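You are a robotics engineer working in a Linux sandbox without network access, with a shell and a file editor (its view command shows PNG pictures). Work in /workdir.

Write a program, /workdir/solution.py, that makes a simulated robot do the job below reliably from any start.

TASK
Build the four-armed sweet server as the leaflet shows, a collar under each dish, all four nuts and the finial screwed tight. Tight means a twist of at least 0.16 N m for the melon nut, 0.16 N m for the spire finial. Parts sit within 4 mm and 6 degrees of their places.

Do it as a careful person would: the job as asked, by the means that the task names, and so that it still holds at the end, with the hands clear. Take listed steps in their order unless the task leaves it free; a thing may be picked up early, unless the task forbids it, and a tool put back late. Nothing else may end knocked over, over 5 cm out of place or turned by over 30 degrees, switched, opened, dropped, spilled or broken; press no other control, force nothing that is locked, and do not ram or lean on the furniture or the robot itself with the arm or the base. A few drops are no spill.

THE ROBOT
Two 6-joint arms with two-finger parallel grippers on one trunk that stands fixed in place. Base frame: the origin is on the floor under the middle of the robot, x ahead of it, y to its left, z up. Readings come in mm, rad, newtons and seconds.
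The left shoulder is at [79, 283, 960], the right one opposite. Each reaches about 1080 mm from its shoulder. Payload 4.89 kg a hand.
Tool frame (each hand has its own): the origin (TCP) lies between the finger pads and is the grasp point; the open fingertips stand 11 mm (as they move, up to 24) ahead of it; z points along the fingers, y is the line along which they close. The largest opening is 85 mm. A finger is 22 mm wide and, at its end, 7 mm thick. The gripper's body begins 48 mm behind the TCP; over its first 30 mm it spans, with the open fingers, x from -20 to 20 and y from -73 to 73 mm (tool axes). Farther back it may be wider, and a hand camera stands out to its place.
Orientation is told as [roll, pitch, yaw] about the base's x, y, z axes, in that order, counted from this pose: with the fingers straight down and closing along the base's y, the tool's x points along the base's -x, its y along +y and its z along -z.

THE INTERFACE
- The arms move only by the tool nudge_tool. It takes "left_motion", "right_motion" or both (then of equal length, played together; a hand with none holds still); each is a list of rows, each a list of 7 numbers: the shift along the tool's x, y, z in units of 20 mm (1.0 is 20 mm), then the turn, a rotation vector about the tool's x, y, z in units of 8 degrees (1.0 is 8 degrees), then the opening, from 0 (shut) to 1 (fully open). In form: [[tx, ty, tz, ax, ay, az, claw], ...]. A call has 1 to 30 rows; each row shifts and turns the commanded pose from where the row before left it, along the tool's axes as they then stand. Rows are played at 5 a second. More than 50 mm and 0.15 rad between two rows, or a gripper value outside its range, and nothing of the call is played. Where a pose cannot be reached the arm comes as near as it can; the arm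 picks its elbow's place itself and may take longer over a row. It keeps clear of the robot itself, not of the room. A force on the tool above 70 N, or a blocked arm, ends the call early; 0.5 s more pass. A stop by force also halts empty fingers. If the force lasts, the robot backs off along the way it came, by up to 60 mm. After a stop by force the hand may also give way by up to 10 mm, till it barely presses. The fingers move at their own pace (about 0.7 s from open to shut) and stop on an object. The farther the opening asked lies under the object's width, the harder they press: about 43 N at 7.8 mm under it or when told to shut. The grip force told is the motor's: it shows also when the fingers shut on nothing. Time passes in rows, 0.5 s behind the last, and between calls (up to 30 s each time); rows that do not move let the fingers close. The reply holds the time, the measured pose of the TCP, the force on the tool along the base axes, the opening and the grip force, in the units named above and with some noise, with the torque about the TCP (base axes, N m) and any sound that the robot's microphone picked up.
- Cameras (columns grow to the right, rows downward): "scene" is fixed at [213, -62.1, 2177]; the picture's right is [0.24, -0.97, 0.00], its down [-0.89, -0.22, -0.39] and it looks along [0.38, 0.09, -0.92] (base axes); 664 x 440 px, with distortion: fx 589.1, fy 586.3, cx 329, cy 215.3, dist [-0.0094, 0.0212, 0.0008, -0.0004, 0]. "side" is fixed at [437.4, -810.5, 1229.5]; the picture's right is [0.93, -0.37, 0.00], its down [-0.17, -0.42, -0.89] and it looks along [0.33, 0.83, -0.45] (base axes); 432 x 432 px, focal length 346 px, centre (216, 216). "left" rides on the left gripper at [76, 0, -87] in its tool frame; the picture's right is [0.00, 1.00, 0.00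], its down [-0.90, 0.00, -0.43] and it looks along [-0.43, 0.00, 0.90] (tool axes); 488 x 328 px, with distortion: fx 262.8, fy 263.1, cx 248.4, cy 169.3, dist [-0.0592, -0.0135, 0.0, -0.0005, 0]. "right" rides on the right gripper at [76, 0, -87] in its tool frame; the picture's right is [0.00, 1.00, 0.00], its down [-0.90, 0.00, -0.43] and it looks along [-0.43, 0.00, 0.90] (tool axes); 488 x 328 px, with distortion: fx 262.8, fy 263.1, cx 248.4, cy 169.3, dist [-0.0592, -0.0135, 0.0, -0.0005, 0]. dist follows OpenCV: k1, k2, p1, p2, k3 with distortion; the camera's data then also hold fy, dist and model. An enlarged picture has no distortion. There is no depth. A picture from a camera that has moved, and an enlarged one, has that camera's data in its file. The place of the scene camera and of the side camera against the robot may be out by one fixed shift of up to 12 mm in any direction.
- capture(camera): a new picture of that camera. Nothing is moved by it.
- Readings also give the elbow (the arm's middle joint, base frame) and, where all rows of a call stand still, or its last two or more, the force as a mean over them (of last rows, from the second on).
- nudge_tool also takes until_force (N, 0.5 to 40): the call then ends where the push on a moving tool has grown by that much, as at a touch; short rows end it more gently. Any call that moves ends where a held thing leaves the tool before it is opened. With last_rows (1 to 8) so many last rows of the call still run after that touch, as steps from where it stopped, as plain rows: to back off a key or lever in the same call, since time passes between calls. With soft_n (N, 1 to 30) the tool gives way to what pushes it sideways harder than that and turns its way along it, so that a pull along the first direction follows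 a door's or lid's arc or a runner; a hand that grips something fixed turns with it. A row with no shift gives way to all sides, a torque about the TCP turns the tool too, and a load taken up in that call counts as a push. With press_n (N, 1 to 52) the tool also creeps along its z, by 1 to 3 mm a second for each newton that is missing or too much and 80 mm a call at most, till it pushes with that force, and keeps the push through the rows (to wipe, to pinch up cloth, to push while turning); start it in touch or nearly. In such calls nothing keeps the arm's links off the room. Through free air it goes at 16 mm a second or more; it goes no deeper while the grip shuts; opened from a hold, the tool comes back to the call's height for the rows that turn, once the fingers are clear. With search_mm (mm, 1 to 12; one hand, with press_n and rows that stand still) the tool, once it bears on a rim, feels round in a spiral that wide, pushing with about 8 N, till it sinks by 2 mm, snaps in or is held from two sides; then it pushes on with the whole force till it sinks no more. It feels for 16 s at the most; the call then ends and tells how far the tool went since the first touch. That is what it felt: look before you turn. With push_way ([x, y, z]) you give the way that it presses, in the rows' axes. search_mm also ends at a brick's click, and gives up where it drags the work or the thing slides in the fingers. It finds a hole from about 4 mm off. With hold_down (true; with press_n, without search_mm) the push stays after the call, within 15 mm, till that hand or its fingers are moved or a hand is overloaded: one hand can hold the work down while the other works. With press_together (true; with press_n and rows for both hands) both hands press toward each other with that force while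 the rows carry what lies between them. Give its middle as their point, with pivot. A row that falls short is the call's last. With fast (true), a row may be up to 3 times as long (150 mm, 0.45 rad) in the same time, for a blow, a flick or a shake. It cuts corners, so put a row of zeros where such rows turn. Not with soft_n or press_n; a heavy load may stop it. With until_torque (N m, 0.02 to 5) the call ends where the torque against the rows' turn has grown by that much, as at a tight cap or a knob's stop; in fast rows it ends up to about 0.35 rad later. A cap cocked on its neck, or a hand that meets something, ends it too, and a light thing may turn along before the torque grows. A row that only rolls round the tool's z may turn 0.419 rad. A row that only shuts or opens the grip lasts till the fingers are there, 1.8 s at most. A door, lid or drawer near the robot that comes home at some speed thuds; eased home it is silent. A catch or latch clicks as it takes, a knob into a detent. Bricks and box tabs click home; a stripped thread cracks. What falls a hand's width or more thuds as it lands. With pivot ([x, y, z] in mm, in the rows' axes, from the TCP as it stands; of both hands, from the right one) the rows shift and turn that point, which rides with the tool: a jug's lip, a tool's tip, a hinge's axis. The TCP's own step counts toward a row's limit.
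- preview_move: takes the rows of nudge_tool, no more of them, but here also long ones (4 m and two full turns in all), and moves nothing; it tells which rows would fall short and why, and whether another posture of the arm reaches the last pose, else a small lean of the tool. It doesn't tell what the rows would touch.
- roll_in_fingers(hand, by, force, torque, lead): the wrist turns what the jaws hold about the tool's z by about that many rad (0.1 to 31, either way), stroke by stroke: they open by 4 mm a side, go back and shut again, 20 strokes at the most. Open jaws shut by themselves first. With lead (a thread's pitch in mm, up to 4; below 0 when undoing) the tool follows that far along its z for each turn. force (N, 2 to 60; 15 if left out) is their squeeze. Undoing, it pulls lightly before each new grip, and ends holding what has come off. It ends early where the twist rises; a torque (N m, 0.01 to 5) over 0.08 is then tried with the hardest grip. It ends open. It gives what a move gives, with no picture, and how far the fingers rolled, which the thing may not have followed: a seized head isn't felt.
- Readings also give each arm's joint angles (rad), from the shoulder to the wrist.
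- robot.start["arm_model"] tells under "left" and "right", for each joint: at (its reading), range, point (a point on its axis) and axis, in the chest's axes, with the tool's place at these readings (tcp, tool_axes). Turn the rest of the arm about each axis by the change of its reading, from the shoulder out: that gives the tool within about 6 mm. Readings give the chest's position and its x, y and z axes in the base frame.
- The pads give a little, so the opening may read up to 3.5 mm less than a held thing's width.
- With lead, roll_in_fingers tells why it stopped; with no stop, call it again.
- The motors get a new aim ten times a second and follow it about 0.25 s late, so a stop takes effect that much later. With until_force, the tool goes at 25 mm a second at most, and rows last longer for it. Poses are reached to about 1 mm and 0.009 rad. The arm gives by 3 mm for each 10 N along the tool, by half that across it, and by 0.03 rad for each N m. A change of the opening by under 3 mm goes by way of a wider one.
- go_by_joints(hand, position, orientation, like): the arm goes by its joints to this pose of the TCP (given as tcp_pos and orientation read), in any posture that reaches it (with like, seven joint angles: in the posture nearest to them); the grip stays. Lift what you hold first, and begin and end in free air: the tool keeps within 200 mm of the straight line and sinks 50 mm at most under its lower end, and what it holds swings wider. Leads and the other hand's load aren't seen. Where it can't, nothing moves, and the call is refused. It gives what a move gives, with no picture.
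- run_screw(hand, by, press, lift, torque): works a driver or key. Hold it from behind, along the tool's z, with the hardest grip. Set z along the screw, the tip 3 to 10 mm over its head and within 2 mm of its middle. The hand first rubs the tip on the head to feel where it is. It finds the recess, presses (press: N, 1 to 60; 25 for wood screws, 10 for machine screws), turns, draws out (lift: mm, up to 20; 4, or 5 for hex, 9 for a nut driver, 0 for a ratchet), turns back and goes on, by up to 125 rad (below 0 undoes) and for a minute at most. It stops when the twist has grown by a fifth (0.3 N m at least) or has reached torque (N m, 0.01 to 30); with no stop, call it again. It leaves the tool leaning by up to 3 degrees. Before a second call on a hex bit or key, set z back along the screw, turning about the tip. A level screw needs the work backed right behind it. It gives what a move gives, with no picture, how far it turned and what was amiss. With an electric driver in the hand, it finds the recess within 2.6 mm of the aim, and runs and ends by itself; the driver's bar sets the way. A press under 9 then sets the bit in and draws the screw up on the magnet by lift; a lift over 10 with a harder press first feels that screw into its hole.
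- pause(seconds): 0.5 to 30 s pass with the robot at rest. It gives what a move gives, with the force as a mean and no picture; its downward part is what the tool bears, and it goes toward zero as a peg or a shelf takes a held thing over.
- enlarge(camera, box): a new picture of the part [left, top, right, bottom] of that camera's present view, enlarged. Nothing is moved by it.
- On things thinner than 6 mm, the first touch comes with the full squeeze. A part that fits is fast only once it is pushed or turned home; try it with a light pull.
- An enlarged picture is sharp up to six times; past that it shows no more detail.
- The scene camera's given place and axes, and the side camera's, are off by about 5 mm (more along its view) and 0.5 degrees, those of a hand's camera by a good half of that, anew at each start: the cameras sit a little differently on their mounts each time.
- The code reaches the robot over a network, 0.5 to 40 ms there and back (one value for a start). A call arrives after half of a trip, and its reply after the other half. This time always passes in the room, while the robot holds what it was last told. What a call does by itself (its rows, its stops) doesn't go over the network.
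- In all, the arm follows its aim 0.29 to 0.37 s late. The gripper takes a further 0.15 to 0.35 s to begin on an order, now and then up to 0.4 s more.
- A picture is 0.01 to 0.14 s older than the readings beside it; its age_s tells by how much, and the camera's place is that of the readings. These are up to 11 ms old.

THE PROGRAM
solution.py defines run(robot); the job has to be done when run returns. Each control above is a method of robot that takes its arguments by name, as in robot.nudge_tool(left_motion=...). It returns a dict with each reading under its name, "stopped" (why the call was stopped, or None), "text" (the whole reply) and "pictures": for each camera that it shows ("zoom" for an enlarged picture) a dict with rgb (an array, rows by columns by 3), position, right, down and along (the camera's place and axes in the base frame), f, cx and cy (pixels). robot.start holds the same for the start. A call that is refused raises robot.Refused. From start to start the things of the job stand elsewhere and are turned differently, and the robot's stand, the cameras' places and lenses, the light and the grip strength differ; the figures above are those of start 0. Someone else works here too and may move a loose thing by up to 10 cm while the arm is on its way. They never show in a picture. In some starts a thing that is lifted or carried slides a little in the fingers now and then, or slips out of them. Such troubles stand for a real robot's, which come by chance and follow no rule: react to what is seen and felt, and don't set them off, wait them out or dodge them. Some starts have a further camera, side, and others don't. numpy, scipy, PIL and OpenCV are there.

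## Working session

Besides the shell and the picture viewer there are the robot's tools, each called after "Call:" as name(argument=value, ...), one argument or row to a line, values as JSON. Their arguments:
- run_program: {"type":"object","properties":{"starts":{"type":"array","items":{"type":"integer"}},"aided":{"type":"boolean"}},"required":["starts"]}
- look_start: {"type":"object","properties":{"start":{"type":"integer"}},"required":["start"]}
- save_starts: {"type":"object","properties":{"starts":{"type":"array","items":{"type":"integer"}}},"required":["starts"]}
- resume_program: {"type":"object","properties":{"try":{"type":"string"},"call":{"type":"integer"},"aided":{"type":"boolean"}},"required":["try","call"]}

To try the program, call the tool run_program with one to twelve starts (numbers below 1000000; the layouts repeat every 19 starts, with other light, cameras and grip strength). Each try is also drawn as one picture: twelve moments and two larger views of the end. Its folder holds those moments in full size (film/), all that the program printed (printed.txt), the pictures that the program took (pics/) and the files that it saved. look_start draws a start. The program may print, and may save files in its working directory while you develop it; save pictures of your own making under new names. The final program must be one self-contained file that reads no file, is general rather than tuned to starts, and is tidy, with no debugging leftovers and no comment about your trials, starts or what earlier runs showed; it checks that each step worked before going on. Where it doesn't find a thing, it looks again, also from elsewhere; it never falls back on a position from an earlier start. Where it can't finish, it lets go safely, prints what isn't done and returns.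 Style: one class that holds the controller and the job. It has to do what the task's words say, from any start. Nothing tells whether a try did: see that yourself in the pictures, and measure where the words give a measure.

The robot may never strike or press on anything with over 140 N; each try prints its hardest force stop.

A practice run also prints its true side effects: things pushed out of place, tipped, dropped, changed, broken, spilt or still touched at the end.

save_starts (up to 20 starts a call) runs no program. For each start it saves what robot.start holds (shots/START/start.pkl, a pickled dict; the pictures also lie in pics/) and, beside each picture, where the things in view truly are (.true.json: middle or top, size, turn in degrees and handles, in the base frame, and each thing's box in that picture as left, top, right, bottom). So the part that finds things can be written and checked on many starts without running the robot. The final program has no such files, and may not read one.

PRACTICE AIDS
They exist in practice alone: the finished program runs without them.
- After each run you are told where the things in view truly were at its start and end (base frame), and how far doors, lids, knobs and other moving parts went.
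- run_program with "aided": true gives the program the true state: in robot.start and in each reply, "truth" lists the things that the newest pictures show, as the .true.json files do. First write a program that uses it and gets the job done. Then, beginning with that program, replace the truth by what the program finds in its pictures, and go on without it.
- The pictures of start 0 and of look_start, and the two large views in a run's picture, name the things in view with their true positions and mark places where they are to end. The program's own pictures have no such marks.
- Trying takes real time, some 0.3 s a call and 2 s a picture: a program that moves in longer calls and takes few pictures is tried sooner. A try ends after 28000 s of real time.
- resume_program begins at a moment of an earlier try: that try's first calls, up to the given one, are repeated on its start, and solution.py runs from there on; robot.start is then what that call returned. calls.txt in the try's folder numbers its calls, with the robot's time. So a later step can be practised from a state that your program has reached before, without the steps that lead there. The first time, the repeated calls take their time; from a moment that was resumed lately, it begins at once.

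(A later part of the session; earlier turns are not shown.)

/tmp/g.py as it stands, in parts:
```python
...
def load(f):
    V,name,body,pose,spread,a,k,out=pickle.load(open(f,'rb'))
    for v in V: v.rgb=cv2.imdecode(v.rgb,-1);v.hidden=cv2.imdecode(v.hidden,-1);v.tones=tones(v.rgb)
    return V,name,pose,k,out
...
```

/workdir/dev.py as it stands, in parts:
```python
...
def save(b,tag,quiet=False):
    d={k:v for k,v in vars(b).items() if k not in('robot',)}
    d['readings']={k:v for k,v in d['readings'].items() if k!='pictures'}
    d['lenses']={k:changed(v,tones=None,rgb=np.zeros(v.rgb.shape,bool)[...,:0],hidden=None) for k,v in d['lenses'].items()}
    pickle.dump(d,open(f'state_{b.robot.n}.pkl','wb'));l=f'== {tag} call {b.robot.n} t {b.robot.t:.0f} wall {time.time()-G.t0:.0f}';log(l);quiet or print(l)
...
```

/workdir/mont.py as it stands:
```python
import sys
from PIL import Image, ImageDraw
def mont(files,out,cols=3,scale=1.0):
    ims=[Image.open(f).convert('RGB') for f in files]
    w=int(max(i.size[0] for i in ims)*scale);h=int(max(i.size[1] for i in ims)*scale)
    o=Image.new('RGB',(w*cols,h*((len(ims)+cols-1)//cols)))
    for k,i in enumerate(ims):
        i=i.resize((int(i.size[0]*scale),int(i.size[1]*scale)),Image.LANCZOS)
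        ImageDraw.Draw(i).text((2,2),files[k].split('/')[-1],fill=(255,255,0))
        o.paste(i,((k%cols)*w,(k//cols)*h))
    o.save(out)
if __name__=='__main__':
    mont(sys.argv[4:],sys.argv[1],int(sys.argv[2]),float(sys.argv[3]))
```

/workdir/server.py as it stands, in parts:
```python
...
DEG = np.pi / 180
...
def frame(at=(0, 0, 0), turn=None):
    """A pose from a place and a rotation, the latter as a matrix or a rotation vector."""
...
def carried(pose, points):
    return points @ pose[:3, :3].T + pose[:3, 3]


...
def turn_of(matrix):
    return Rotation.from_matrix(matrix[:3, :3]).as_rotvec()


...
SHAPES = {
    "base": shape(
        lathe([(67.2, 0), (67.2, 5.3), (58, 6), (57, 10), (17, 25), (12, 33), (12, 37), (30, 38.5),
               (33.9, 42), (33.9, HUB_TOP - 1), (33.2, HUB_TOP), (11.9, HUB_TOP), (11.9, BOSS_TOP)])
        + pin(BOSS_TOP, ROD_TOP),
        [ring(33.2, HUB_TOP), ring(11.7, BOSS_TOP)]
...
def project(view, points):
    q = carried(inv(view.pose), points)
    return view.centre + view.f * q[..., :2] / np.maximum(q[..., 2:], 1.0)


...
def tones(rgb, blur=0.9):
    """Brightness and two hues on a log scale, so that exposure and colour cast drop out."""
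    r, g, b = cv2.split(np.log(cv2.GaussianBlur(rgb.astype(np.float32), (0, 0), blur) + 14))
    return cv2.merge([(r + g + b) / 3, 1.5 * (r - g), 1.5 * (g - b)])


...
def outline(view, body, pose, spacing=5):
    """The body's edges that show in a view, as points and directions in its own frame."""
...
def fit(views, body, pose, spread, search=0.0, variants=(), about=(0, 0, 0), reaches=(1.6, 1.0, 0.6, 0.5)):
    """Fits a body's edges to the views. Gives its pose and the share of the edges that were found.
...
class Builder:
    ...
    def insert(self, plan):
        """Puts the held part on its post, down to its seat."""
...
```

Call:
run_program(
  starts=[45,46,48,49],
)

```text
start 45: the program ran to its end; ended at 1775 s after 1146 calls; force stops 0; side effects: none; picture: runs/041_start45/film.png
truly, at the start (base frame, mm): sweet server base middle [857.0, -32.0, 825.0], turned 4.0 degrees; scroll arm middle [774.0, -275.0, 764.0], turned -175.0 degrees; leaf collar middle [1067.0, 189.0, 745.0], turned 141.0 degrees; small sweet dish middle [749.0, 118.0, 750.0], turned -24.0 degrees; scroll arm middle [929.0, -544.0, 764.0], turned -8.0 degrees; leaf collar middle [843.0, 137.0, 745.0], turned 65.0 degrees; small sweet dish middle [754.0, 308.0, 750.0], turned -56.0 degrees; scroll arm middle [902.0, -268.0, 764.0], turned 174.0 degrees; leaf collar middle [743.0, 421.0, 745.0], turned -29.0 degrees; small sweet dish middle [689.0, -19.0, 750.0], turned 94.0 degrees; scroll arm middle [751.0, -182.0, 764.0], turned 74.0 degrees; leaf collar middle [646.0, 88.0, 745.0], turned -21.0 degrees; small sweet dish middle [968.0, 139.0, 750.0], turned 34.0 degrees; flanged column middle [636.0, -236.0, 777.0], turned 164.0 degrees; leaf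 collar middle [695.0, -349.0, 745.0], turned -88.0 degrees; large sweet dish middle [694.0, -484.0, 750.0], turned 179.0 degrees
truly, at the end (base frame, mm): sweet server base middle [744.0, 36.0, 825.0], turned 7.0 degrees; scroll arm middle [752.0, -35.0, 808.0], turned -83.0 degrees; leaf collar middle [757.0, -79.0, 817.0], turned 141.0 degrees; small sweet dish middle [757.0, -79.0, 832.0], turned -39.0 degrees; scroll arm middle [815.0, 44.0, 808.0], turned 7.0 degrees; leaf collar middle [629.0, 23.0, 817.0], turned 64.0 degrees; small sweet dish middle [860.0, 49.0, 832.0], turned -73.0 degrees; scroll arm middle [736.0, 106.0, 808.0], turned 97.0 degrees; leaf collar middle [859.0, 49.0, 817.0], turned -60.0 degrees; small sweet dish middle [629.0, 23.0, 832.0], turned 124.0 degrees; scroll arm middle [674.0, 27.0, 808.0], turned -173.0 degrees; leaf collar middle [731.0, 150.0, 817.0], turned 39.0 degrees; small sweet dish middle [732.0, 150.0, 832.0], turned 3.0 degrees; flanged column middle [744.0, 36.0, 852.0], turned -174.0 degrees; leaf collar middle [744.0, 35.0, 895.0], turned -58.0 degrees; large sweet dish middle [744.0, 35.0, 910.0], turned -136.0 degrees
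#1146 The sweet server is built.
wall 3549

start 46: the program ran to its end; ended at 2121 s after 1392 calls; force stops 0; side effects: none; picture: runs/041_start46/film.png
truly, at the start (base frame, mm): sweet server base middle [868.0, -29.0, 825.0], turned -93.0 degrees; scroll arm middle [755.0, -322.0, 764.0], turned -175.0 degrees; leaf collar middle [799.0, 360.0, 745.0], turned -56.0 degrees; small sweet dish middle [1097.0, 329.0, 750.0], turned -48.0 degrees; scroll arm middle [952.0, -391.0, 764.0], turned -39.0 degrees; leaf collar middle [804.0, 304.0, 745.0], turned 176.0 degrees; small sweet dish middle [735.0, 207.0, 750.0], turned -91.0 degrees; scroll arm middle [1028.0, -197.0, 764.0], turned 141.0 degrees; leaf collar middle [797.0, 84.0, 745.0], turned -94.0 degrees; small sweet dish middle [713.0, 74.0, 750.0], turned -90.0 degrees; scroll arm middle [719.0, -403.0, 764.0], turned -21.0 degrees; leaf collar middle [990.0, 13.0, 745.0], turned -42.0 degrees; small sweet dish middle [925.0, 157.0, 750.0], turned 58.0 degrees; flanged column middle [705.0, -158.0, 777.0], turned 6.0 degrees; leaf collar middle [784.0, -192.0, 745.0], turned -100.0 degrees; large sweet dish middle [804.0, -580.0, 750.0], turned -3.0 degrees
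truly, at the end (base frame, mm): sweet server base middle [706.0, -15.0, 825.0], turned -68.0 degrees; scroll arm middle [641.0, -42.0, 808.0], turned -158.0 degrees; leaf collar middle [706.0, -15.0, 895.0], turned -86.0 degrees; small sweet dish middle [752.0, -122.0, 832.0], turned -17.0 degrees; scroll arm middle [772.0, 12.0, 808.0], turned 22.0 degrees; leaf collar middle [752.0, -122.0, 817.0], turned 173.0 degrees; small sweet dish middle [662.0, 92.0, 832.0], turned -121.0 degrees; scroll arm middle [679.0, 50.0, 808.0], turned 112.0 degrees; leaf collar middle [599.0, -59.0, 817.0], turned -54.0 degrees; small sweet dish middle [598.0, -59.0, 832.0], turned -104.0 degrees; scroll arm middle [734.0, -81.0, 808.0], turned -68.0 degrees; leaf collar middle [813.0, 29.0, 817.0], turned -68.0 degrees; small sweet dish middle [814.0, 29.0, 832.0], turned 58.0 degrees; flanged column middle [706.0, -15.0, 852.0], turned 21.0 degrees; leaf collar middle [662.0, 91.0, 817.0], turned -130.0 degrees; large sweet dish middle [706.0, -16.0, 910.0], turned 41.0 degrees
#197 Setback: the right hand met something: stopped in row 1 (right hand): the held thing left the tool; the commanded pose is now the measured one
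#334 Setback: the arm has slid in the fingers
#388 Setback: the arm has slid in the fingers
#430 Setback: the arm has slid in the fingers
#484 Setback: the arm has slid in the fingers
#669 Setback: the collar can't be made out in the fingers
#914 Setback: the right arm was stopped: stopped in row 8 (right hand): the held thing left the tool; the commanded pose is now the measured one
#1057 Setback: the nut has slid in the fingers
#1392 The sweet server is built.
wall 3503

start 48: the program ran to its end; ended at 1852 s after 1241 calls; force stops 0; side effects: none; picture: runs/041_start48/film.png
truly, at the start (base frame, mm): sweet server base middle [929.0, -201.0, 825.0], turned 143.0 degrees; scroll arm middle [771.0, -151.0, 764.0], turned 47.0 degrees; leaf collar middle [791.0, -55.0, 745.0], turned 137.0 degrees; small sweet dish middle [790.0, 40.0, 750.0], turned 177.0 degrees; scroll arm middle [878.0, -474.0, 764.0], turned -81.0 degrees; leaf collar middle [879.0, 222.0, 745.0], turned -8.0 degrees; small sweet dish middle [940.0, 35.0, 750.0], turned 143.0 degrees; scroll arm middle [655.0, -529.0, 764.0], turned -138.0 degrees; leaf collar middle [774.0, 183.0, 745.0], turned -93.0 degrees; small sweet dish middle [645.0, -40.0, 750.0], turned -50.0 degrees; scroll arm middle [954.0, -596.0, 764.0], turned -22.0 degrees; leaf collar middle [797.0, -278.0, 745.0], turned 100.0 degrees; small sweet dish middle [672.0, 315.0, 750.0], turned 41.0 degrees; flanged column middle [684.0, -327.0, 777.0], turned -22.0 degrees; leaf collar middle [685.0, -221.0, 745.0], turned -96.0 degrees; large sweet dish middle [707.0, -719.0, 750.0], turned 138.0 degrees
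truly, at the end (base frame, mm): sweet server base middle [671.0, -152.0, 825.0], turned 140.0 degrees; scroll arm middle [617.0, -107.0, 808.0], turned 140.0 degrees; leaf collar middle [745.0, -64.0, 817.0], turned 126.0 degrees; small sweet dish middle [746.0, -62.0, 832.0], turned 161.0 degrees; scroll arm middle [726.0, -197.0, 808.0], turned -40.0 degrees; leaf collar middle [672.0, -152.0, 895.0], turned -39.0 degrees; small sweet dish middle [582.0, -77.0, 832.0], turned 113.0 degrees; scroll arm middle [626.0, -207.0, 808.0], turned -130.0 degrees; leaf collar middle [598.0, -240.0, 817.0], turned -158.0 degrees; small sweet dish middle [598.0, -240.0, 832.0], turned -95.0 degrees; scroll arm middle [717.0, -97.0, 808.0], turned 50.0 degrees; leaf collar middle [761.0, -226.0, 817.0], turned 158.0 degrees; small sweet dish middle [761.0, -226.0, 832.0], turned 11.0 degrees; flanged column middle [672.0, -152.0, 852.0], turned -8.0 degrees; leaf collar middle [582.0, -78.0, 817.0], turned 174.0 degrees; large sweet dish middle [672.0, -151.0, 910.0], turned -177.0 degrees
#31 Setback: the left camera lost sight of a collar
#264 Setback: the arm has slid in the fingers
#338 Setback: the arm has slid in the fingers
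#405 Setback: the right hand met something: stopped in row 1 (right hand): the held thing left the tool; the commanded pose is now the measured one
#544 Setback: the right hand met something: stopped in row 1 (right hand): the held thing left the tool; the commanded pose is now the measured one
#1241 The sweet server is built.
wall 3323

start 49: the program ran to its end; ended at 839 s after 581 calls; force stops 0; side effects: none; picture: runs/041_start49/film.png
truly, at the start (base frame, mm): sweet server base middle [844.0, -118.0, 825.0], turned -104.0 degrees; scroll arm middle [878.0, -242.0, 764.0], turned 6.0 degrees; leaf collar middle [712.0, 34.0, 745.0], turned -40.0 degrees; small sweet dish middle [815.0, 240.0, 750.0], turned -87.0 degrees; scroll arm middle [892.0, -291.0, 764.0], turned 6.0 degrees; leaf collar middle [817.0, 95.0, 745.0], turned 49.0 degrees; small sweet dish middle [1004.0, 265.0, 750.0], turned 29.0 degrees; scroll arm middle [956.0, -423.0, 764.0], turned -137.0 degrees; leaf collar middle [629.0, 65.0, 745.0], turned 25.0 degrees; small sweet dish middle [675.0, -77.0, 750.0], turned -143.0 degrees; scroll arm middle [838.0, -594.0, 764.0], turned 28.0 degrees; leaf collar middle [706.0, 201.0, 745.0], turned -151.0 degrees; small sweet dish middle [980.0, 99.0, 750.0], turned 73.0 degrees; flanged column middle [662.0, -312.0, 777.0], turned 0.0 degrees; leaf collar middle [606.0, -222.0, 745.0], turned 17.0 degrees; large sweet dish middle [668.0, -554.0, 750.0], turned 98.0 degrees
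truly, at the end (base frame, mm): sweet server base middle [643.0, -55.0, 825.0], turned -106.0 degrees; scroll arm middle [921.0, -206.0, 764.0], turned 0.0 degrees; leaf collar middle [712.0, 34.0, 745.0], turned -40.0 degrees; small sweet dish middle [815.0, 240.0, 750.0], turned -87.0 degrees; scroll arm middle [922.0, -303.0, 764.0], turned 0.0 degrees; leaf collar middle [817.0, 95.0, 745.0], turned 49.0 degrees; small sweet dish middle [1004.0, 265.0, 750.0], turned 29.0 degrees; scroll arm middle [956.0, -423.0, 764.0], turned -137.0 degrees; leaf collar middle [629.0, 65.0, 745.0], turned 25.0 degrees; small sweet dish middle [634.0, 154.0, 750.0], turned -129.0 degrees; scroll arm middle [838.0, -594.0, 764.0], turned 28.0 degrees; leaf collar middle [706.0, 201.0, 745.0], turned -151.0 degrees; small sweet dish middle [980.0, 99.0, 750.0], turned 73.0 degrees; flanged column middle [662.0, -312.0, 777.0], turned 0.0 degrees; leaf collar middle [606.0, -222.0, 745.0], turned 17.0 degrees; large sweet dish middle [668.0, -554.0, 750.0], turned 98.0 degrees
#60 Setback: the right arm was stopped: it touches something
#168 Setback: the arm can't be made out in the fingers
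#240 Setback: the arm can't be made out in the fingers
#294 Setback: the arm can't be made out in the fingers
#349 Setback: the arm can't be made out in the fingers
#406 Setback: the arm can't be made out in the fingers
#460 Setback: the arm can't be made out in the fingers
#517 Setback: the arm can't be made out in the fingers
#571 Setback: the arm can't be made out in the fingers
#581 Not done, still to be mounted: 4 x arm, 1 x column, 4 x collar, 4 x small dish, 4 x nut, 1 x collar, 1 x large dish, 1 x finial
wall 1066
```

```bash
cd /workdir; L=runs/041_start49/log.txt; grep -n -E 'fit|Setback' $L | cut -c1-110 | sed -n '1,60p'; grep -n -B8 'touches something' $L | cut -c1-150
```

```text
8:  fit1 #22 calibrate collar 0.96 d [11.45 -7.14 -1.66] w [ 0.  0. -0.]
11:  fit2 #25 calibrate collar 0.96 d [ 0.23 -0.35 -3.21] w [0. 0. 0.]
14:  fit3 #28 calibrate collar 1.00 d [-1.06  0.33 -3.47] w [-0. -0.  0.]
17:  fit4 #31 calibrate collar 0.98 d [ 2.74 -0.3  -2.49] w [ 0.  0. -0.]
20:  fit5 #34 calibrate collar 1.00 d [-1.64  1.72 -2.97] w [-0. -0.  0.]
23:  fit6 #37 calibrate collar 0.95 d [-0.    2.13 -2.65] w [-0. -0.  0.]
26:  fit7 #40 calibrate collar 0.98 d [-1.56 -0.97 -2.88] w [-0. -0. -0.]
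30:  fit8 #44 calibrate collar 1.00 d [-0.85 -1.6  -3.52] w [-0. -0.  0.]
33:  fit9 #47 calibrate collar 0.97 d [-0.2  -1.79 -2.22] w [ 0. -0. -0.]
36:  fit10 #50 calibrate collar 1.00 d [-0.34  2.24 -3.22] w [ 0. -0. -0.]
42:  fit11 #55 calibrate collar 0.84 d [ 1.92 -2.58  3.44] w [-0. -0. -0.]
45:  fit12 #58 calibrate collar 0.98 d [-0.83 -0.15  6.83] w [-0. -0.  0.]
49:!! Setback: the right arm was stopped: it touches something
56:  fit13 #80 calibrate column 0.95 d [ 2.25 -3.13  3.44] w [ 0.  0. -0.]
59:  fit14 #83 calibrate column 0.95 d [-0.21 -0.11  5.34] w [ 0. -0. -0.]
62:  fit15 #86 calibrate column 1.00 d [1.68 0.12 5.62] w [ 0. -0.  0.]
65:  fit16 #89 calibrate column 0.86 d [-3.48 -1.41  4.1 ] w [ 0. -0.  0.]
68:  fit17 #92 calibrate column 0.96 d [-1.29  3.52  5.5 ] w [ 0. -0.  0.]
71:  fit18 #95 calibrate column 0.95 d [ 1.5  -4.54  4.73] w [ 0.  0. -0.]
74:  fit19 #98 calibrate column 0.98 d [-1.28  1.24  5.53] w [-0.  0.  0.]
78:  fit20 #102 calibrate column 0.99 d [ 1.78 -2.48  5.71] w [-0. -0.  0.]
81:  fit21 #105 calibrate column 0.77 d [0.9  1.58 3.84] w [ 0.  0. -0.]
84:  fit22 #108 calibrate column 1.00 d [-1.06  0.06  6.54] w [0. 0. 0.]
88:  fit23 #111 locate base 0.88 d [ 2.65 -0.2  -0.15] w [ 0.  -0.  76.7]
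91:  fit24 #114 locate small dish 0.83 d [-1.33  0.62  0.01] w [-0.  0. -0.]
96:  fit25 #119 measure_grip small dish 0.84 d [-0.95  0.72  0.27] w [ 2.4 -0.3 -0. ]
99:  fit26 #122 measure_grip small dish 0.85 d [-0.58 -0.19  0.67] w [ 0.6 -0.2  0.4]
105:  fit27 #128 locate small dish 0.81 d [ 0.21  0.67 -0.05] w [-0. -0. -0.]
110:  fit28 #132 locate base 0.87 d [0.05 1.07 0.18] w [0.  0.  0.6]
116:  fit29 #138 locate base 0.85 d [-0.08  1.37 -0.06] w [ 0.   0.  -1.9]
121:  fit30 #141 locate arm 0.96 d [ 1.39 -0.53 -0.24] w [-0.4 -0.1  0.2]
126:  fit31 #146 measure_grip arm 0.88 d [-0.18 -0.15  0.43] w [ 0.6  0.7 -0.1]
131:  fit32 #152 measure_post base 0.73 d [ 0.56 -0.64  0.25] w [ 0.2 -0.  -1.6]
132:  fit33 #153 measure_grip arm 0.90 d [-0.01  0.03 -0.09] w [-0.  -0.5 -0.2]
147:  fit34 #168 measure_grip arm 0.00 d [0. 0. 0.] w [-0. -0.  0.]
149:!! Setback: the arm can't be made out in the fingers
168:  fit35 #200 locate base 0.89 d [-0.06  0.9  -0.44] w [-0.  -0.  -2.5]
173:  fit36 #205 locate base 0.93 d [-0.02 -0.74  0.53] w [-0.   0.   0.3]
179:  fit37 #211 locate base 0.89 d [-0.61 -0.2   0.41] w [0.  0.  0.8]
186:  fit38 #216 locate arm 0.92 d [-1.04 -0.52  1.03] w [-0.3  0.2  0.1]
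191:  fit39 #221 measure_grip arm 0.87 d [ 0.77 -0.13 -0.53] w [ 0.7 -0.1  0. ]
196:  fit40 #227 measure_post base 0.81 d [-0.22  0.95 -0.32] w [-0.1  0.   0.3]
197:  fit41 #228 measure_grip arm 0.90 d [ 0.78 -0.16  0.4 ] w [ 0.4  1.1 -0.1]
209:  fit42 #240 measure_grip arm 0.00 d [0. 0. 0.] w [ 0. -0.  0.]
211:!! Setback: the arm can't be made out in the fingers
226:  fit43 #268 locate base 0.87 d [-0.77  0.51 -0.36] w [-0.  -0.  73.7]
232:  fit44 #273 locate arm 0.93 d [-0.08 -0.89 -0.35] w [ 0.2  0.7 -0. ]
237:  fit45 #278 measure_grip arm 0.84 d [ 0.53 -0.15 -0.43] w [1.2 0.1 0.1]
242:  fit46 #284 measure_post base 0.85 d [-0.27  0.13  0.4 ] w [-0.1  0.1  0. ]
243:  fit47 #285 measure_grip arm 0.88 d [ 0.09 -0.05 -0.21] w [ 0.3 -0.1 -0.2]
252:  fit48 #294 measure_grip arm 0.00 d [0. 0. 0.] w [0. 0. 0.]
254:!! Setback: the arm can't be made out in the fingers
269:  fit49 #322 locate base 0.89 d [-0.29 -0.07 -0.36] w [-0.  -0.  73.9]
275:  fit50 #327 locate arm 0.95 d [ 0.41 -0.48 -0.55] w [0.1 1.2 0. ]
280:  fit51 #332 measure_grip arm 0.84 d [0.15 0.17 0.14] w [-0.6  1.2 -0.1]
285:  fit52 #338 measure_post base 0.77 d [-0.1   0.13  0.54] w [-0.1  0.  -0. ]
286:  fit53 #339 measure_grip arm 0.88 d [-0.27 -0.03  0.06] w [ 0.3 -0.4  0.1]
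296:  fit54 #349 measure_grip arm 0.00 d [0. 0. 0.] w [-0. -0. -0.]
298:!! Setback: the arm can't be made out in the fingers
313:  fit55 #377 locate base 0.88 d [-0.16  0.1  -0.32] w [-0.  -0.  73.9]
41-  #54 go_b r t90 w142 [ 606.  -218.2  899.1] F[-0.1  0.6  0. ] g85.5 travel<calibrate 
42-  fit11 #55 calibrate collar 0.84 d [ 1.92 -2.58  3.44] w [-0. -0. -0.]
43-  #56 nudg r t92 w144 [ 611.9 -220.5  803.3] F[-0.6 -1.   0.7] g85.5 travel<calibrate 
44-  #57 go_b r t92 w145 [ 607.4 -221.3  804.1] F[-0.2  0.1 -0.4] g85.5 travel<calibrate 
45-  fit12 #58 calibrate collar 0.98 d [-0.83 -0.15  6.83] w [-0. -0.  0.]
46-  #59 nudg r t94 w147 [ 689.  -218.9  795.1] F[-1.2  3.7 19.7] g86.6 travel<calibrate 
47-  #60 nudg r t96 w147 [ 684.1 -221.9  807.6] F[-0.4  0.2 -0.2] g85.4 travel<calibrate 
48-act>calibrate>travel>
49:!! Setback: the right arm was stopped: it touches something
```

```bash
cd /workdir && L=runs/041_start49/log.txt; sed -n '133,149p' $L | cut -c1-170; python - <<'EOF'
from dbg import *
import glob
for f in sorted(glob.glob('runs/0[34][0-9]_start*/state_*.pkl'),key=lambda f:(f.split('/')[1],int(f.split('_')[-1][:-4]))):
    if f.split('/')[1][:3] not in('037','039','041'): continue
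    d=pickle.load(open(f,'rb'));k=(f.split('/')[1],len(d['calibrated']))
    if k[1] and k!=globals().get('last'): print(k,round(d['table'],2),{h:(e[:3,3].round(1).tolist(),np.degrees(turn_of(e)).round(2).tolist(),d['camera_shifts'][h].round(1).tolist()) for h,e in d['camera_errors'].items() if not np.allclose(e,np.eye(4))} if '49' in k[0] else '')
    last=k
EOF
cd runs/041_start49; python /workdir/mont.py /tmp/m.png 3 0.55 fit033a.jpg fit034a.jpg fit042a.jpg
```

```text
  #154 nudg r t228 w299 [767.2 -26.6 857.7] F[-0.5 -0.1 -1.1] g10.0 travel<line_up 
  #155 go_b r t229 w300 [765.9 -24.7 858.3] F[ 0.1 -0.7 -1.3] g10.0 travel<line_up 
  #156 go_b r t230 w301 [766.  -24.9 848.9] F[ 0.   0.3 -1.4] g10.0 settle<thread_on 
  #157 go_b r t231 w302 [765.3 -24.1 848.4] F[-0.1  0.6 -1.3] g10.0 settle<thread_on 
  #158 go_b r t232 w303 [765.5 -24.4 848.1] F[-0.4 -1.1 -0.9] g10.0 settle<thread_on 
  #159 go_b r t233 w304 [764.8 -25.3 848.3] F[ 1.   0.6 -1.9] g10.0 settle<thread_on 
  #160 go_b r t234 w305 [766.3 -25.2 846.3] F[ 0.3 -0.9 -1.1] g10.0 thread_on<insert 
  #161 go_b r t235 w306 [766.  -24.7 845.4] F[-1.3  1.4  2.3] g10.0 thread_on<insert 
  #162 go_b r t236 w308 [766.9 -24.8 848.3] F[-0.4  0.7 -1. ] g10.0 settle<thread_on 
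  #163 go_b r t237 w309 [766.7 -24.6 846.4] F[-0.6 -0.3  0.9] g10.0 thread_on<insert 
  #164 go_b r t238 w310 [766.1 -24.6 843.2] F[-1.9 -0.6 -1.5] g10.0 thread_on<insert 
  #165 go_b r t238 w311 [766.2 -24.7 842.8] F[-3.3  1.6  0.4] g10.0 thread_on<insert 
  #166 nudg r t240 w313 [766.  -24.5 829.7] F[-0.1  0.5  0.2] g10.0 push_home<insert 
  #167 nudg r t242 w316 [765.8 -24.4 827.3] F[-0.4  1.2 -0.1] g10.0 touch_down<push_home stopped in row 6 (right hand): TOUCH
  fit34 #168 measure_grip arm 0.00 d [0. 0. 0.] w [-0. -0.  0.]
act>mount>insert>push_home>measure_grip>
!! Setback: the arm can't be made out in the fingers
('037_start34', 1) 740.39 
('037_start34', 2) 740.36 
('037_start37', 1) 740.13 
('037_start37', 2) 739.72 
('037_start47', 1) 740.33 
('037_start47', 2) 739.97 
('037_start53', 1) 740.2 
('037_start53', 2) 740.14 
('039_start39', 1) 740.44 
('039_start39', 2) 740.25 
('039_start40', 1) 740.08 
('039_start40', 2) 739.61 
('039_start41', 1) 740.48 
('039_start41', 2) 740.02 
('039_start43', 1) 740.5 
('039_start43', 2) 740.26 
('041_start45', 1) 740.25 
('041_start45', 2) 740.04 
('041_start46', 1) 740.42 
('041_start46', 2) 740.28 
('041_start48', 1) 740.25 
('041_start48', 2) 740.27 
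('041_start49', 1) 739.97 {'left': ([1.4, 0.1, -3.2], [0.03, -0.06, -0.02], [-1.7, -0.1, 0.0])}
('041_start49', 2) 739.69 {'left': ([1.4, 0.1, -3.2], [0.03, -0.06, -0.02], [-1.7, -0.1, 0.0]), 'right': ([-0.3, -3.2, 6.9], [0.11, -0.17, -0.13], [0.5, 0.3, 0.1])}
```

View /tmp/m.png

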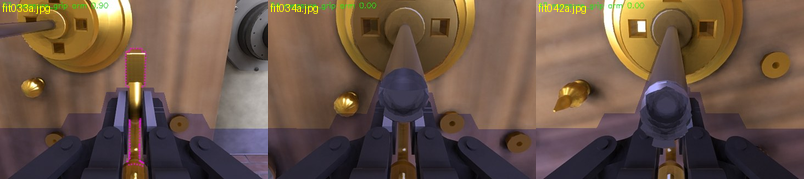

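```bash
cd /workdir && for s in 46 48; do L=runs/041_start$s/log.txt; echo "--- $s"; grep -E -B5 'Setback' $L | grep -v -E '^act|^--' | cut -c1-165; done | head -90
```

```text
--- 46
  #194 nudg r t311 w384 [ 709.8 -401.1  790.3] F[-0.4  0.  -0.1] g18.3 go_gently<take 
  #195 go_b r t312 w385 [ 708.1 -398.3  783.9] F[0.8 0.4 0. ] g18.3 take<mount 
  #196 nudg r t314 w386 [ 708.1 -398.3  783.7] F[ 0.2  0.  -0.1] g10.0 set_fingers<grip 
  #197 nudg r t316 w388 [ 708.1 -398.9  813.4] F[0.4 0.6 0.2] g0.0 go_gently<take stopped in row 1 (right hand): the held thing left the tool
!! Setback: the right hand met something: stopped in row 1 (right hand): the held thing left the tool; the commanded pose is now the measured one
  #331 go_b r t507 w626 [760.2   7.2 842.6] F[-3.1 -1.7 -0.5] g9.9 thread_on<insert 
  #332 nudg r t509 w629 [760.2   7.1 832.3] F[-4.5  0.   1.8] g9.9 push_home<insert 
  #333 nudg r t511 w632 [760.    7.2 827.3] F[-2.3 -1.1  1.2] g9.9 touch_down<push_home stopped in row 8 (right hand): TOUCH
  fit72 #334 measure_grip arm 0.65 d [ 0.96 -0.17 -0.17] w [-0.3  0.8  0.3]
!! Setback: the arm has slid in the fingers
  #385 go_b r t581 w735 [760.2   7.2 842. ] F[-1.1 -1.2 -1.9] g10.2 thread_on<insert 
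  #386 nudg r t582 w738 [760.4   7.2 832. ] F[-0.2  0.4 -1.8] g10.2 push_home<insert 
  #387 nudg r t585 w741 [760.1   7.  827.8] F[ 1.  -0.4  0.7] g10.2 touch_down<push_home stopped in row 8 (right hand): TOUCH
  fit77 #388 measure_grip arm 0.68 d [ 0.79  0.51 -0.15] w [ 1.8  0.6 -0.1]
!! Setback: the arm has slid in the fingers
  #427 nudg r t642 w826 [796.4 -62.1 871.8] F[-0.3 -0.3 -2.6] g10.2 travel<measure_post 
  #428 go_b r t643 w827 [794.3 -62.6 871.1] F[ 0.6  0.4 -1.3] g10.2 travel<measure_post 
  fit80 #429 measure_post base 0.68 d [0.04 0.04 0.51] w [ 0.2 -0.  -0.1]
  fit81 #430 measure_grip arm 0.63 d [-1.53 -0.08 -0.2 ] w [-1.6  1.8 -0.4]
!! Setback: the arm has slid in the fingers
  #481 go_b r t715 w923 [759.5   7.3 842.1] F[ 1.8 -2.2 -0.6] g10.1 thread_on<insert 
  #482 nudg r t716 w925 [760.    7.6 832.6] F[-0.9 -4.5 -0.2] g10.1 push_home<insert 
  #483 nudg r t719 w928 [759.9   7.3 826.8] F[0.9 0.2 0.5] g10.1 touch_down<push_home stopped in row 9 (right hand): TOUCH
  fit86 #484 measure_grip arm 0.69 d [ 0.84 -0.21 -0.19] w [-1.1  0.5  0.6]
!! Setback: the arm has slid in the fingers
  #666 go_b l t976 w1253 [803.3 304.6 767. ] F[-0.2  0.  -0.4] g37.1 take<mount 
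  #667 nudg l t977 w1255 [803.2 304.6 767.1] F[ 0.2 -1.1  0.9] g28.7 set_fingers<grip 
  #668 nudg l t979 w1257 [802.6 305.3 795.3] F[-0.1  0.6 -0.4] g25.6 go_gently<take 
  fit122 #669 measure_grip collar 0.13 d [-2.65  3.8  -0.12] w [ 0.4  0.2 -0.4]
!! Setback: the collar can't be made out in the fingers
  #911 nudg r t1324 w1802 [ 671.3 -233.9  800.8] F[-0.1 -0.6 -0.7] g24.5 go_gently<take 
  fit158 #912 measure_grip nut 0.88 d [-0.3   0.58  0.06] w [0.  0.1 0.2]
  #913 nudg r t1326 w1805 [ 669.  -232.7  967.4] F[-0.2 -0.8 -0.5] g0.0 travel<measure_post stopped in row 8 (right hand): the held thing left the tool
  #914 nudg r t1327 w1807 [ 671.2 -233.4  927.8] F[ 0.5 -0.6 -0.6] g0.0 travel<measure_post 
!! Setback: the right arm was stopped: stopped in row 8 (right hand): the held thing left the tool; the commanded pose is now the measured one
  #1054 go_b r t1573 w2338 [ 659.9 -234.   769.2] F[ 0.2 -0.4  0.2] g32.9 take<shift 
  #1055 nudg r t1574 w2340 [ 659.9 -234.1  769.2] F[-0.2 -0.8  0. ] g25.3 set_fingers<grip 
  #1056 nudg r t1576 w2342 [ 660.1 -233.6  795.5] F[-1.2  0.5 -1.1] g25.3 go_gently<take 
  fit204 #1057 measure_grip nut 0.61 d [-0.77  0.18  0.71] w [ 0.1  0.1 -0.1]
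!! Setback: the nut has slid in the fingers
--- 48
  fit3 #28 calibrate collar 0.00 d [-0.01 -0.13  0.  ] w [-0.  0.  0.]
  #29 nudg l t51 w121 [820.3 228.4 808.3] F[-0.2 -1.1  0. ] g85.1 travel<calibrate 
  #30 go_b l t52 w122 [820.8 229.3 808.2] F[-0.7 -0.1 -0.1] g85.1 travel<calibrate 
  fit4 #31 calibrate collar 0.00 d [0. 0. 0.] w [0. 0. 0.]
!! Setback: the left camera lost sight of a collar
!! home 4 17.0 [-0.2 -1.1 -0.3]
  #262 go_b r t393 w495 [ 636.7 -192.1  843.7] F[-0.4 -0.8 -0.8] g10.0 push_home<insert 
  #263 nudg r t396 w498 [ 636.3 -192.5  834.8] F[-0.5 -1.1 -1.1] g10.0 touch_down<push_home stopped in row 13 (right hand): TOUCH
  fit55 #264 measure_grip arm 0.95 d [ 0.39  0.1  -1.28] w [-0.3 -7.7 -0. ]
!! Setback: the arm has slid in the fingers
  #335 go_b r t490 w603 [ 910.9 -461.3  783.1] F[ 0.1 -0.2 -0.1] g18.2 take<mount 
  #336 nudg r t492 w604 [ 910.  -460.9  782.9] F[ 0.7 -0.8 -0.2] g10.2 set_fingers<grip 
  #337 nudg r t494 w605 [ 910.9 -461.2  809.8] F[-0.5 -0.2 -0.8] g10.2 go_gently<take 
  fit63 #338 measure_grip arm 0.55 d [-2.15 -0.62 -1.28] w [-2.   1.5  0.2]
!! Setback: the arm has slid in the fingers
  #402 nudg r t587 w720 [ 935.6 -590.8  789.1] F[ 0.  -0.7  0.5] g18.3 go_gently<take 
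  #403 go_b r t588 w721 [ 938.6 -590.7  782. ] F[ 0.3  1.  -0.5] g18.3 take<shift 
  #404 nudg r t590 w722 [ 938.6 -590.7  781.9] F[ 0.1  0.  -0.3] g10.0 set_fingers<grip 
  #405 nudg r t592 w725 [ 938.4 -590.5  810.5] F[ 0.8  0.4 -0.5] g0.2 go_gently<take stopped in row 1 (right hand): the held thing left the tool
!! Setback: the right hand met something: stopped in row 1 (right hand): the held thing left the tool; the commanded pose is now the measured one
  #541 nudg r t774 w961 [ 797.4 -277.   772.6] F[ 0.9 -0.1  0.5] g37.9 go_gently<take 
  #542 go_b r t775 w962 [ 797.6 -278.4  766. ] F[0.  0.  0.4] g37.9 take<mount 
  #543 nudg r t776 w963 [ 797.6 -278.4  766. ] F[0.4 0.3 0.8] g28.4 set_fingers<grip 
  #544 nudg r t779 w966 [ 797.8 -278.5  793.1] F[0.5 0.7 0.9] g0.0 go_gently<take stopped in row 1 (right hand): the held thing left the tool
!! Setback: the right hand met something: stopped in row 1 (right hand): the held thing left the tool; the commanded pose is now the measured one
```

```bash
cd /workdir && grep -E 'measure_grip arm' runs/041_start46/log.txt | cut -c1-100 | head -30; grep -E 'measure_grip arm' runs/041_start48/log.txt | cut -c1-100 | head -14; python mont.py /tmp/m.png 3 0.55 runs/041_start46/fit070a.jpg runs/041_start46/fit072a.jpg runs/041_start46/fit081a.jpg runs/041_start46/fit122a.jpg runs/041_start46/fit204a.jpg runs/041_start48/fit063a.jpg
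```

```text
  fit45 #160 measure_grip arm 0.88 d [-0.15 -0.11 -0.32] w [0.8 0.2 0.1]
  fit47 #167 measure_grip arm 0.84 d [-0.48  0.14  0.69] w [-0.3  0.4  0.3]
  fit48 #179 measure_grip arm 0.97 d [ 0.49 -0.52 -0.87] w [-0.3 -4.  -0.6]
  fit53 #227 measure_grip arm 0.72 d [ 0.09 -0.08  0.29] w [0.7 0.8 0.3]
  fit55 #234 measure_grip arm 0.77 d [-0.09 -0.1   0.36] w [0.4 1.  0.1]
  fit56 #246 measure_grip arm 0.80 d [ 0.91 -0.03 -0.15] w [-0.3  2.4 -0.3]
  fit59 #265 measure_grip arm 0.79 d [-0.24  0.24  0.81] w [ 0.4  0.1 -0.2]
  fit61 #272 measure_grip arm 0.75 d [0.17 0.08 0.99] w [ 0.  -0.6  0.1]
  fit62 #281 measure_grip arm 0.74 d [-1.09  0.1   0.28] w [ 0.4  0.7 -0.1]
  fit65 #298 measure_grip arm 0.85 d [ 0.5   0.32 -0.55] w [-0.4 -0.2  0.5]
  fit66 #301 measure_grip arm 0.94 d [ 0.07  0.1  -0.13] w [-0.3 -0.  -0.1]
  fit69 #315 measure_grip arm 0.82 d [ 0.16 -0.26 -0.27] w [1.1 0.1 0.2]
  fit71 #322 measure_grip arm 0.73 d [-0.4  -0.11 -0.21] w [-1.2 -1.  -0.4]
  fit72 #334 measure_grip arm 0.65 d [ 0.96 -0.17 -0.17] w [-0.3  0.8  0.3]
  fit74 #369 measure_grip arm 0.88 d [-0.19  0.15 -0.63] w [-0.2 -1.1  0.2]
  fit76 #376 measure_grip arm 0.72 d [-0.22  0.02  0.48] w [-1.2  0.5 -0.2]
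  fit77 #388 measure_grip arm 0.68 d [ 0.79  0.51 -0.15] w [ 1.8  0.6 -0.1]
  fit79 #423 measure_grip arm 0.88 d [-0.24 -0.05 -0.24] w [ 0.7 -0.3  0.1]
  fit81 #430 measure_grip arm 0.63 d [-1.53 -0.08 -0.2 ] w [-1.6  1.8 -0.4]
  fit83 #465 measure_grip arm 0.93 d [-0.31  0.01 -0.36] w [ 0.5 -0.3 -0. ]
  fit85 #472 measure_grip arm 0.73 d [ 0.4  -0.05  0.32] w [-1.4  0.6 -0.3]
  fit86 #484 measure_grip arm 0.69 d [ 0.84 -0.21 -0.19] w [-1.1  0.5  0.6]
  fit88 #519 measure_grip arm 0.88 d [-0.32  0.14 -0.43] w [ 0.2 -0.8  0.2]
  fit90 #526 measure_grip arm 0.68 d [ 0.11 -0.07  0.26] w [-1.5  0.5 -0.4]
  fit91 #536 measure_grip arm 0.77 d [-0.12 -0.23 -0.07] w [-0.5 -0.6  0.4]
  fit27 #123 measure_grip arm 0.91 d [ 0.16 -0.22  0.1 ] w [-0.7  0.  -0. ]
  fit28 #126 measure_grip arm 0.87 d [ 0.96 -0.02 -0.22] w [0.3 3.7 0.1]
  fit45 #187 measure_grip arm 0.93 d [ 0.38  0.1  -1.58] w [-0.7 -0.5 -0.1]
  fit47 #194 measure_grip arm 0.93 d [-0.7   0.34  0.48] w [ 1.  -1.8  0.6]
  fit48 #205 measure_grip arm 0.93 d [-0.22 -0.12  1.  ] w [-0.1 -0.5 -0. ]
  fit51 #226 measure_grip arm 0.90 d [ 0.34 -0.59 -0.81] w [ 0.9 -0.6  0. ]
  fit53 #233 measure_grip arm 0.86 d [-2.07 -0.2  -0.73] w [-0.6 -6.3 -0.2]
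  fit54 #261 measure_grip arm 0.96 d [-0.12  0.19 -0.01] w [-0.2 -1.9  0.2]
  fit55 #264 measure_grip arm 0.95 d [ 0.39  0.1  -1.28] w [-0.3 -7.7 -0. ]
  fit57 #303 measure_grip arm 0.90 d [ 0.08 -0.04  0.04] w [-0.3 -0.3  0.2]
  fit59 #310 measure_grip arm 0.89 d [ 0.07 -0.16 -0.  ] w [ 0.1  0.  -0.1]
  fit60 #319 measure_grip arm 0.83 d [-0.08 -0.45  0.59] w [ 0.7 -0.6 -0.5]
  fit63 #338 measure_grip arm 0.55 d [-2.15 -0.62 -1.28] w [-2.   1.5  0.2]
  fit65 #371 measure_grip arm 0.89 d [ 0.28 -0.1  -2.05] w [ 0.8 -0.6  0.1]
```

View /tmp/m.png

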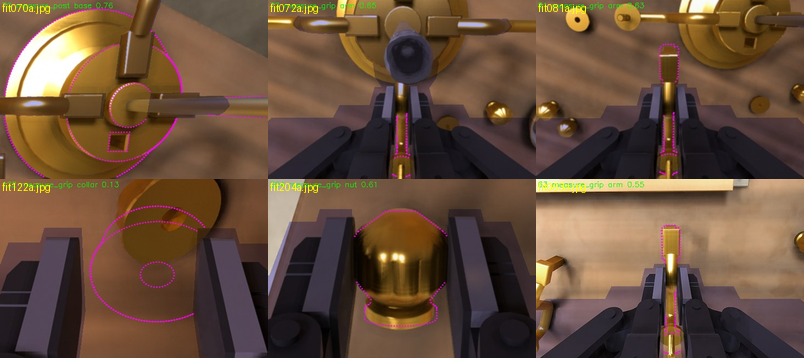

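```bash
cd /workdir && cat /tmp/g.py; cat > /tmp/h.py <<'EOF'
import sys;sys.path.insert(0,'/workdir');sys.path.insert(0,'/tmp')
from dbg import *
import re,glob
def load(f):
    V,name,body,pose,spread,a,k,out=pickle.load(open(f,'rb'))
    for v in V: v.rgb=cv2.imdecode(v.rgb,1);v.hidden=cv2.imdecode(v.hidden,0);v.tones=tones(v.rgb)
    return V,name,pose,spread,a,k,out
for run in sys.argv[1:]:
  L=open(run+'/log.txt').read().split('\n')
  for i,l in enumerate(L):
    m=re.match(r'  fit(\d+) #(\d+) measure_grip (.*) (\d\.\d\d) d',l)
    if not m: continue
    kind,share=m[3],float(m[4]);body=SHAPES[kind]
    if share>=(0.55 if body.hollow else 0.78): continue
    V,name,pose,spread,a,k,out=load(f'{run}/fit{int(m[1]):03d}.pkl');v=V[0];about=k['about'];pp=carried(pose,about)
    n=lambda g:len(outline(v,body,g)[0])
    R=[]
    for ang,sl in product(range(-40,41,8),(0,5,10)):
        g=frame(pp-Z*sl,Y*ang*DEG)@frame(-pp)@pose
        g,s=fit([v],body,g,(3,1.5,1.5,.05,.1,.05),5+sl/2,about=about,reaches=(2.5,1.6,1,.6,.5));c=g@inv(pose)
        R.append((s,n(g),norm(turn_of(c))/DEG,norm(carried(c,pp)-pp)))
    f=lambda r:'%.2f n%d %.0fdeg %.1fmm'%r
    print(run[5:],m[1],kind,'%.2f n%d'%(out[1],n(out[0])),'| share:',f(max(R)),'| net:',f(max(R,key=lambda r:(r[0]-.4)*r[1])),'|',' '.join(x[12:45] for x in L[i+1:i+4] if 'Setback' in x),flush=True)
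EOF
time (ls -d runs/03[789]_start* runs/041_start* | OMP_NUM_THREADS=1 timeout 560 xargs -P2 -n1 python /tmp/h.py > /tmp/h.txt 2>&1); sort /tmp/h.txt | cut -c1-150
```

```text
import sys;sys.path.insert(0,'/workdir')
from dbg import *
import glob,re,time
def load(f):
    V,name,body,pose,spread,a,k,out=pickle.load(open(f,'rb'))
    for v in V: v.rgb=cv2.imdecode(v.rgb,-1);v.hidden=cv2.imdecode(v.hidden,-1);v.tones=tones(v.rgb)
    return V,name,pose,k,out
ims=[]
for s in sys.argv[1:]:
    d,n=s.split(':');V,name,pose,k,out=load(f'runs/{d}/fit{int(n):03d}.pkl');body=SHAPES[name];about=k['about'];pp=carried(pose,about)
    def attempt(angle, freedom=0.1):
        grip = frame(pp, Y * angle * DEG) @ frame(-pp) @ pose
        grip, share = fit(V, body, grip, (3, 1.5, 1.5, 0.05, freedom, 0.05), 5, about=about,reaches=(2.5, 1.6, 1.0, 0.6, 0.5))
        return Record(grip=grip, share=share, merit=share - abs(angle) / 400)
    t=time.time();f=attempt(0,.01 if name in THREADED else .1);A=[attempt(a) for a in range(-40,41,8)];b=max([f]+A,key=lambda o:o.merit)
    print(s,name,'first %.2f'%f.share,np.degrees(turn_of(f.grip@inv(pose))).round(),' '.join('%.2f'%a.share for a in A),'best',np.degrees(turn_of(b.grip@inv(pose))).round(),carried(b.grip,about)-pp,'%.1fs'%(time.time()-t))
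    ims.append(overlay(V[0],[(body,b.grip)],s))
sheet(ims,'pics/m.jpg',4,.7)
038_start20 50 arm 0.73 n153 | share: 0.75 n155 2deg 1.2mm | net: 0.75 n155 2deg 1.2mm | 
038_start21 59 arm 0.77 n277 | share: 0.77 n278 1deg 1.1mm | net: 0.77 n278 1deg 1.1mm | 
038_start21 61 arm 0.70 n278 | share: 0.70 n278 1deg 0.7mm | net: 0.70 n278 1deg 0.7mm | 
038_start21 62 arm 0.76 n279 | share: 0.77 n276 1deg 0.8mm | net: 0.77 n276 1deg 0.8mm | 
038_start24 185 collar 0.76 n258 | share: 0.88 n298 18deg 10.1mm | net: 0.87 n305 17deg 9.7mm | 
038_start24 49 arm 0.75 n91 | share: 0.78 n94 1deg 0.5mm | net: 0.78 n94 1deg 0.5mm | the right arm was stopped: stoppe
038_start24 53 arm 0.70 n275 | share: 0.72 n276 1deg 0.7mm | net: 0.72 n276 1deg 0.7mm | 
038_start24 54 arm 0.68 n269 | share: 0.68 n268 0deg 0.1mm | net: 0.68 n275 1deg 0.3mm | 
038_start26 32 arm 0.76 n266 | share: 0.77 n268 0deg 1.5mm | net: 0.77 n268 0deg 1.5mm | 
038_start26 33 arm 0.75 n270 | share: 0.76 n266 1deg 0.5mm | net: 0.76 n266 1deg 0.5mm | 
038_start26 61 arm 0.73 n286 | share: 0.78 n288 3deg 3.6mm | net: 0.78 n288 3deg 3.6mm | 
038_start26 62 arm 0.73 n294 | share: 0.74 n298 1deg 0.3mm | net: 0.74 n298 1deg 0.3mm | 
039_start40 72 arm 0.48 n187 | share: 0.68 n203 8deg 2.0mm | net: 0.68 n203 8deg 2.0mm | 
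039_start40 79 arm 0.47 n217 | share: 0.77 n41 38deg 2.6mm | net: 0.51 n215 2deg 2.7mm | the arm has slid in the fingers
039_start43 47 arm 0.77 n94 | share: 0.86 n99 4deg 6.9mm | net: 0.86 n99 4deg 6.9mm | 
041_start46 122 collar 0.13 n297 | share: 0.41 n229 8deg 17.6mm | net: 0.41 n229 8deg 17.6mm | the collar can't be made out in t
041_start46 204 nut 0.61 n107 | share: 0.96 n128 20deg 0.8mm | net: 0.96 n128 20deg 0.8mm | the nut has slid in the fingers
041_start46 53 arm 0.72 n82 | share: 0.85 n83 9deg 9.7mm | net: 0.85 n83 9deg 9.7mm | 
041_start46 55 arm 0.77 n85 | share: 0.81 n86 7deg 6.3mm | net: 0.80 n89 13deg 10.0mm | 
041_start46 61 arm 0.75 n148 | share: 0.75 n153 0deg 0.8mm | net: 0.75 n153 0deg 0.8mm | 
041_start46 62 arm 0.74 n158 | share: 0.74 n158 1deg 1.1mm | net: 0.74 n158 1deg 1.1mm | 
041_start46 71 arm 0.73 n92 | share: 0.77 n92 5deg 5.3mm | net: 0.77 n92 5deg 5.3mm | 
041_start46 72 arm 0.65 n66 | share: 0.89 n60 3deg 11.7mm | net: 0.83 n73 2deg 6.6mm | the arm has slid in the fingers
041_start46 76 arm 0.72 n94 | share: 0.80 n93 3deg 4.6mm | net: 0.80 n93 3deg 4.6mm | 
041_start46 77 arm 0.68 n62 | share: 0.92 n84 4deg 12.0mm | net: 0.92 n84 4deg 12.0mm | the arm has slid in the fingers
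041_start46 81 arm 0.63 n99 | share: 0.85 n93 16deg 10.6mm | net: 0.82 n100 6deg 7.5mm | the arm has slid in the fingers
041_start46 85 arm 0.73 n99 | share: 0.80 n89 14deg 12.4mm | net: 0.80 n89 14deg 12.4mm | 
041_start46 86 arm 0.69 n54 | share: 0.96 n51 4deg 11.1mm | net: 0.96 n51 4deg 11.1mm | the arm has slid in the fingers
041_start46 90 arm 0.68 n84 | share: 0.80 n91 6deg 10.7mm | net: 0.80 n91 6deg 10.7mm | 
041_start46 91 arm 0.77 n51 | share: 0.97 n55 7deg 10.4mm | net: 0.97 n55 7deg 10.4mm | 
041_start48 63 arm 0.55 n88 | share: 0.95 n97 1deg 10.5mm | net: 0.95 n97 1deg 10.5mm | the arm has slid in the fingers
041_start49 34 arm 0.00 n0 | share: 0.00 n0 40deg 10.0mm | net: 0.00 n0 40deg 0.0mm | the arm can't be made out in the 
041_start49 42 arm 0.00 n0 | share: 0.00 n0 40deg 10.0mm | net: 0.00 n0 40deg 0.0mm | the arm can't be made out in the 
041_start49 48 arm 0.00 n0 | share: 0.00 n2 40deg 0.0mm | net: 0.00 n0 40deg 0.0mm | the arm can't be made out in the 
041_start49 54 arm 0.00 n0 | share: 0.00 n0 40deg 10.0mm | net: 0.00 n0 40deg 0.0mm | the arm can't be made out in the 
041_start49 60 arm 0.00 n0 | share: 0.00 n0 40deg 10.0mm | net: 0.00 n0 40deg 0.0mm | the arm can't be made out in the 
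041_start49 66 arm 0.00 n0 | share: 0.00 n0 40deg 10.0mm | net: 0.00 n0 40deg 0.0mm | the arm can't be made out in the 
041_start49 72 arm 0.00 n0 | share: 0.00 n0 40deg 10.0mm | net: 0.00 n0 40deg 0.0mm | the arm can't be made out in the 
041_start49 78 arm 0.00 n0 | share: 0.00 n11 32deg 10.0mm | net: 0.00 n0 40deg 17.0mm | the arm can't be made out in the 
real	1m28.747s
user	2m27.889s
sys	0m3.971s
```

```bash
cd /workdir && cat > /tmp/h2.py <<'EOF'
import sys;sys.path.insert(0,'/workdir')
from dbg import *
def load(f):
    V,name,body,pose,spread,a,k,out=pickle.load(open(f,'rb'))
    for v in V: v.rgb=cv2.imdecode(v.rgb,1);v.hidden=cv2.imdecode(v.hidden,0);v.tones=tones(v.rgb)
    return V,name,pose,spread,a,k,out
rows=[]
for s in sys.argv[1:]:
    d,n=s.split(':');V,kind,pose,spread,a,k,out=load(f'runs/{d}/fit{int(n):03d}.pkl');v=V[0];body=SHAPES[kind];about=k['about'];pp=carried(pose,about)
    R=[fit([v],body,frame(pp-Z*sl,Y*ang*DEG)@frame(-pp)@pose,(3,1.5,1.5,.05,.1,.05),5+sl/2,about=about,reaches=(2.5,1.6,1,.6,.5)) for ang,sl in product(range(-40,41,8),(0,5,10))]
    g,sh=max(R,key=lambda r:r[1]);c=g@inv(pose);print(s,(carried(c,pp)-pp).round(1),np.degrees(turn_of(c)).round(1))
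    m=project(v,carried(pose,np.array([3,0,18.]))).astype(int);W=np.s_[max(m[1]-90,0):max(m[1]-90,0)+200,m[0]-50:m[0]+50]
    def ov(p):
        im=v.rgb.copy();q=project(v,carried(p,outline(v,body,p)[0]))
        for x,y in q: cv2.circle(im,(int(round(x)),int(round(y))),0,(0,255,255),-1)
        return im
    rows.append(np.hstack([cv2.resize(im[W],None,fx=2,fy=2) for im in(v.rgb,ov(out[0]),ov(g))]))
Image.fromarray(np.vstack([np.hstack(rows[i:i+2]) for i in range(0,len(rows),2)])).save('/tmp/m.png')
EOF
python /tmp/h2.py 041_start46:81 041_start46:53 041_start48:63 039_start43:47
```

```text
041_start46:81 [ 6.   0.1 -8.7] [-1.  15.9  0.1]
041_start46:53 [ 4.7  0.3 -8.5] [-0.  -8.7 -0.4]
041_start48:63 [  0.4  -0.4 -10.5] [ 0.3  0.8 -0.1]
039_start43:47 [ 4.2 -0.3 -5.4] [ 0.9 -3.4 -0.4]
```

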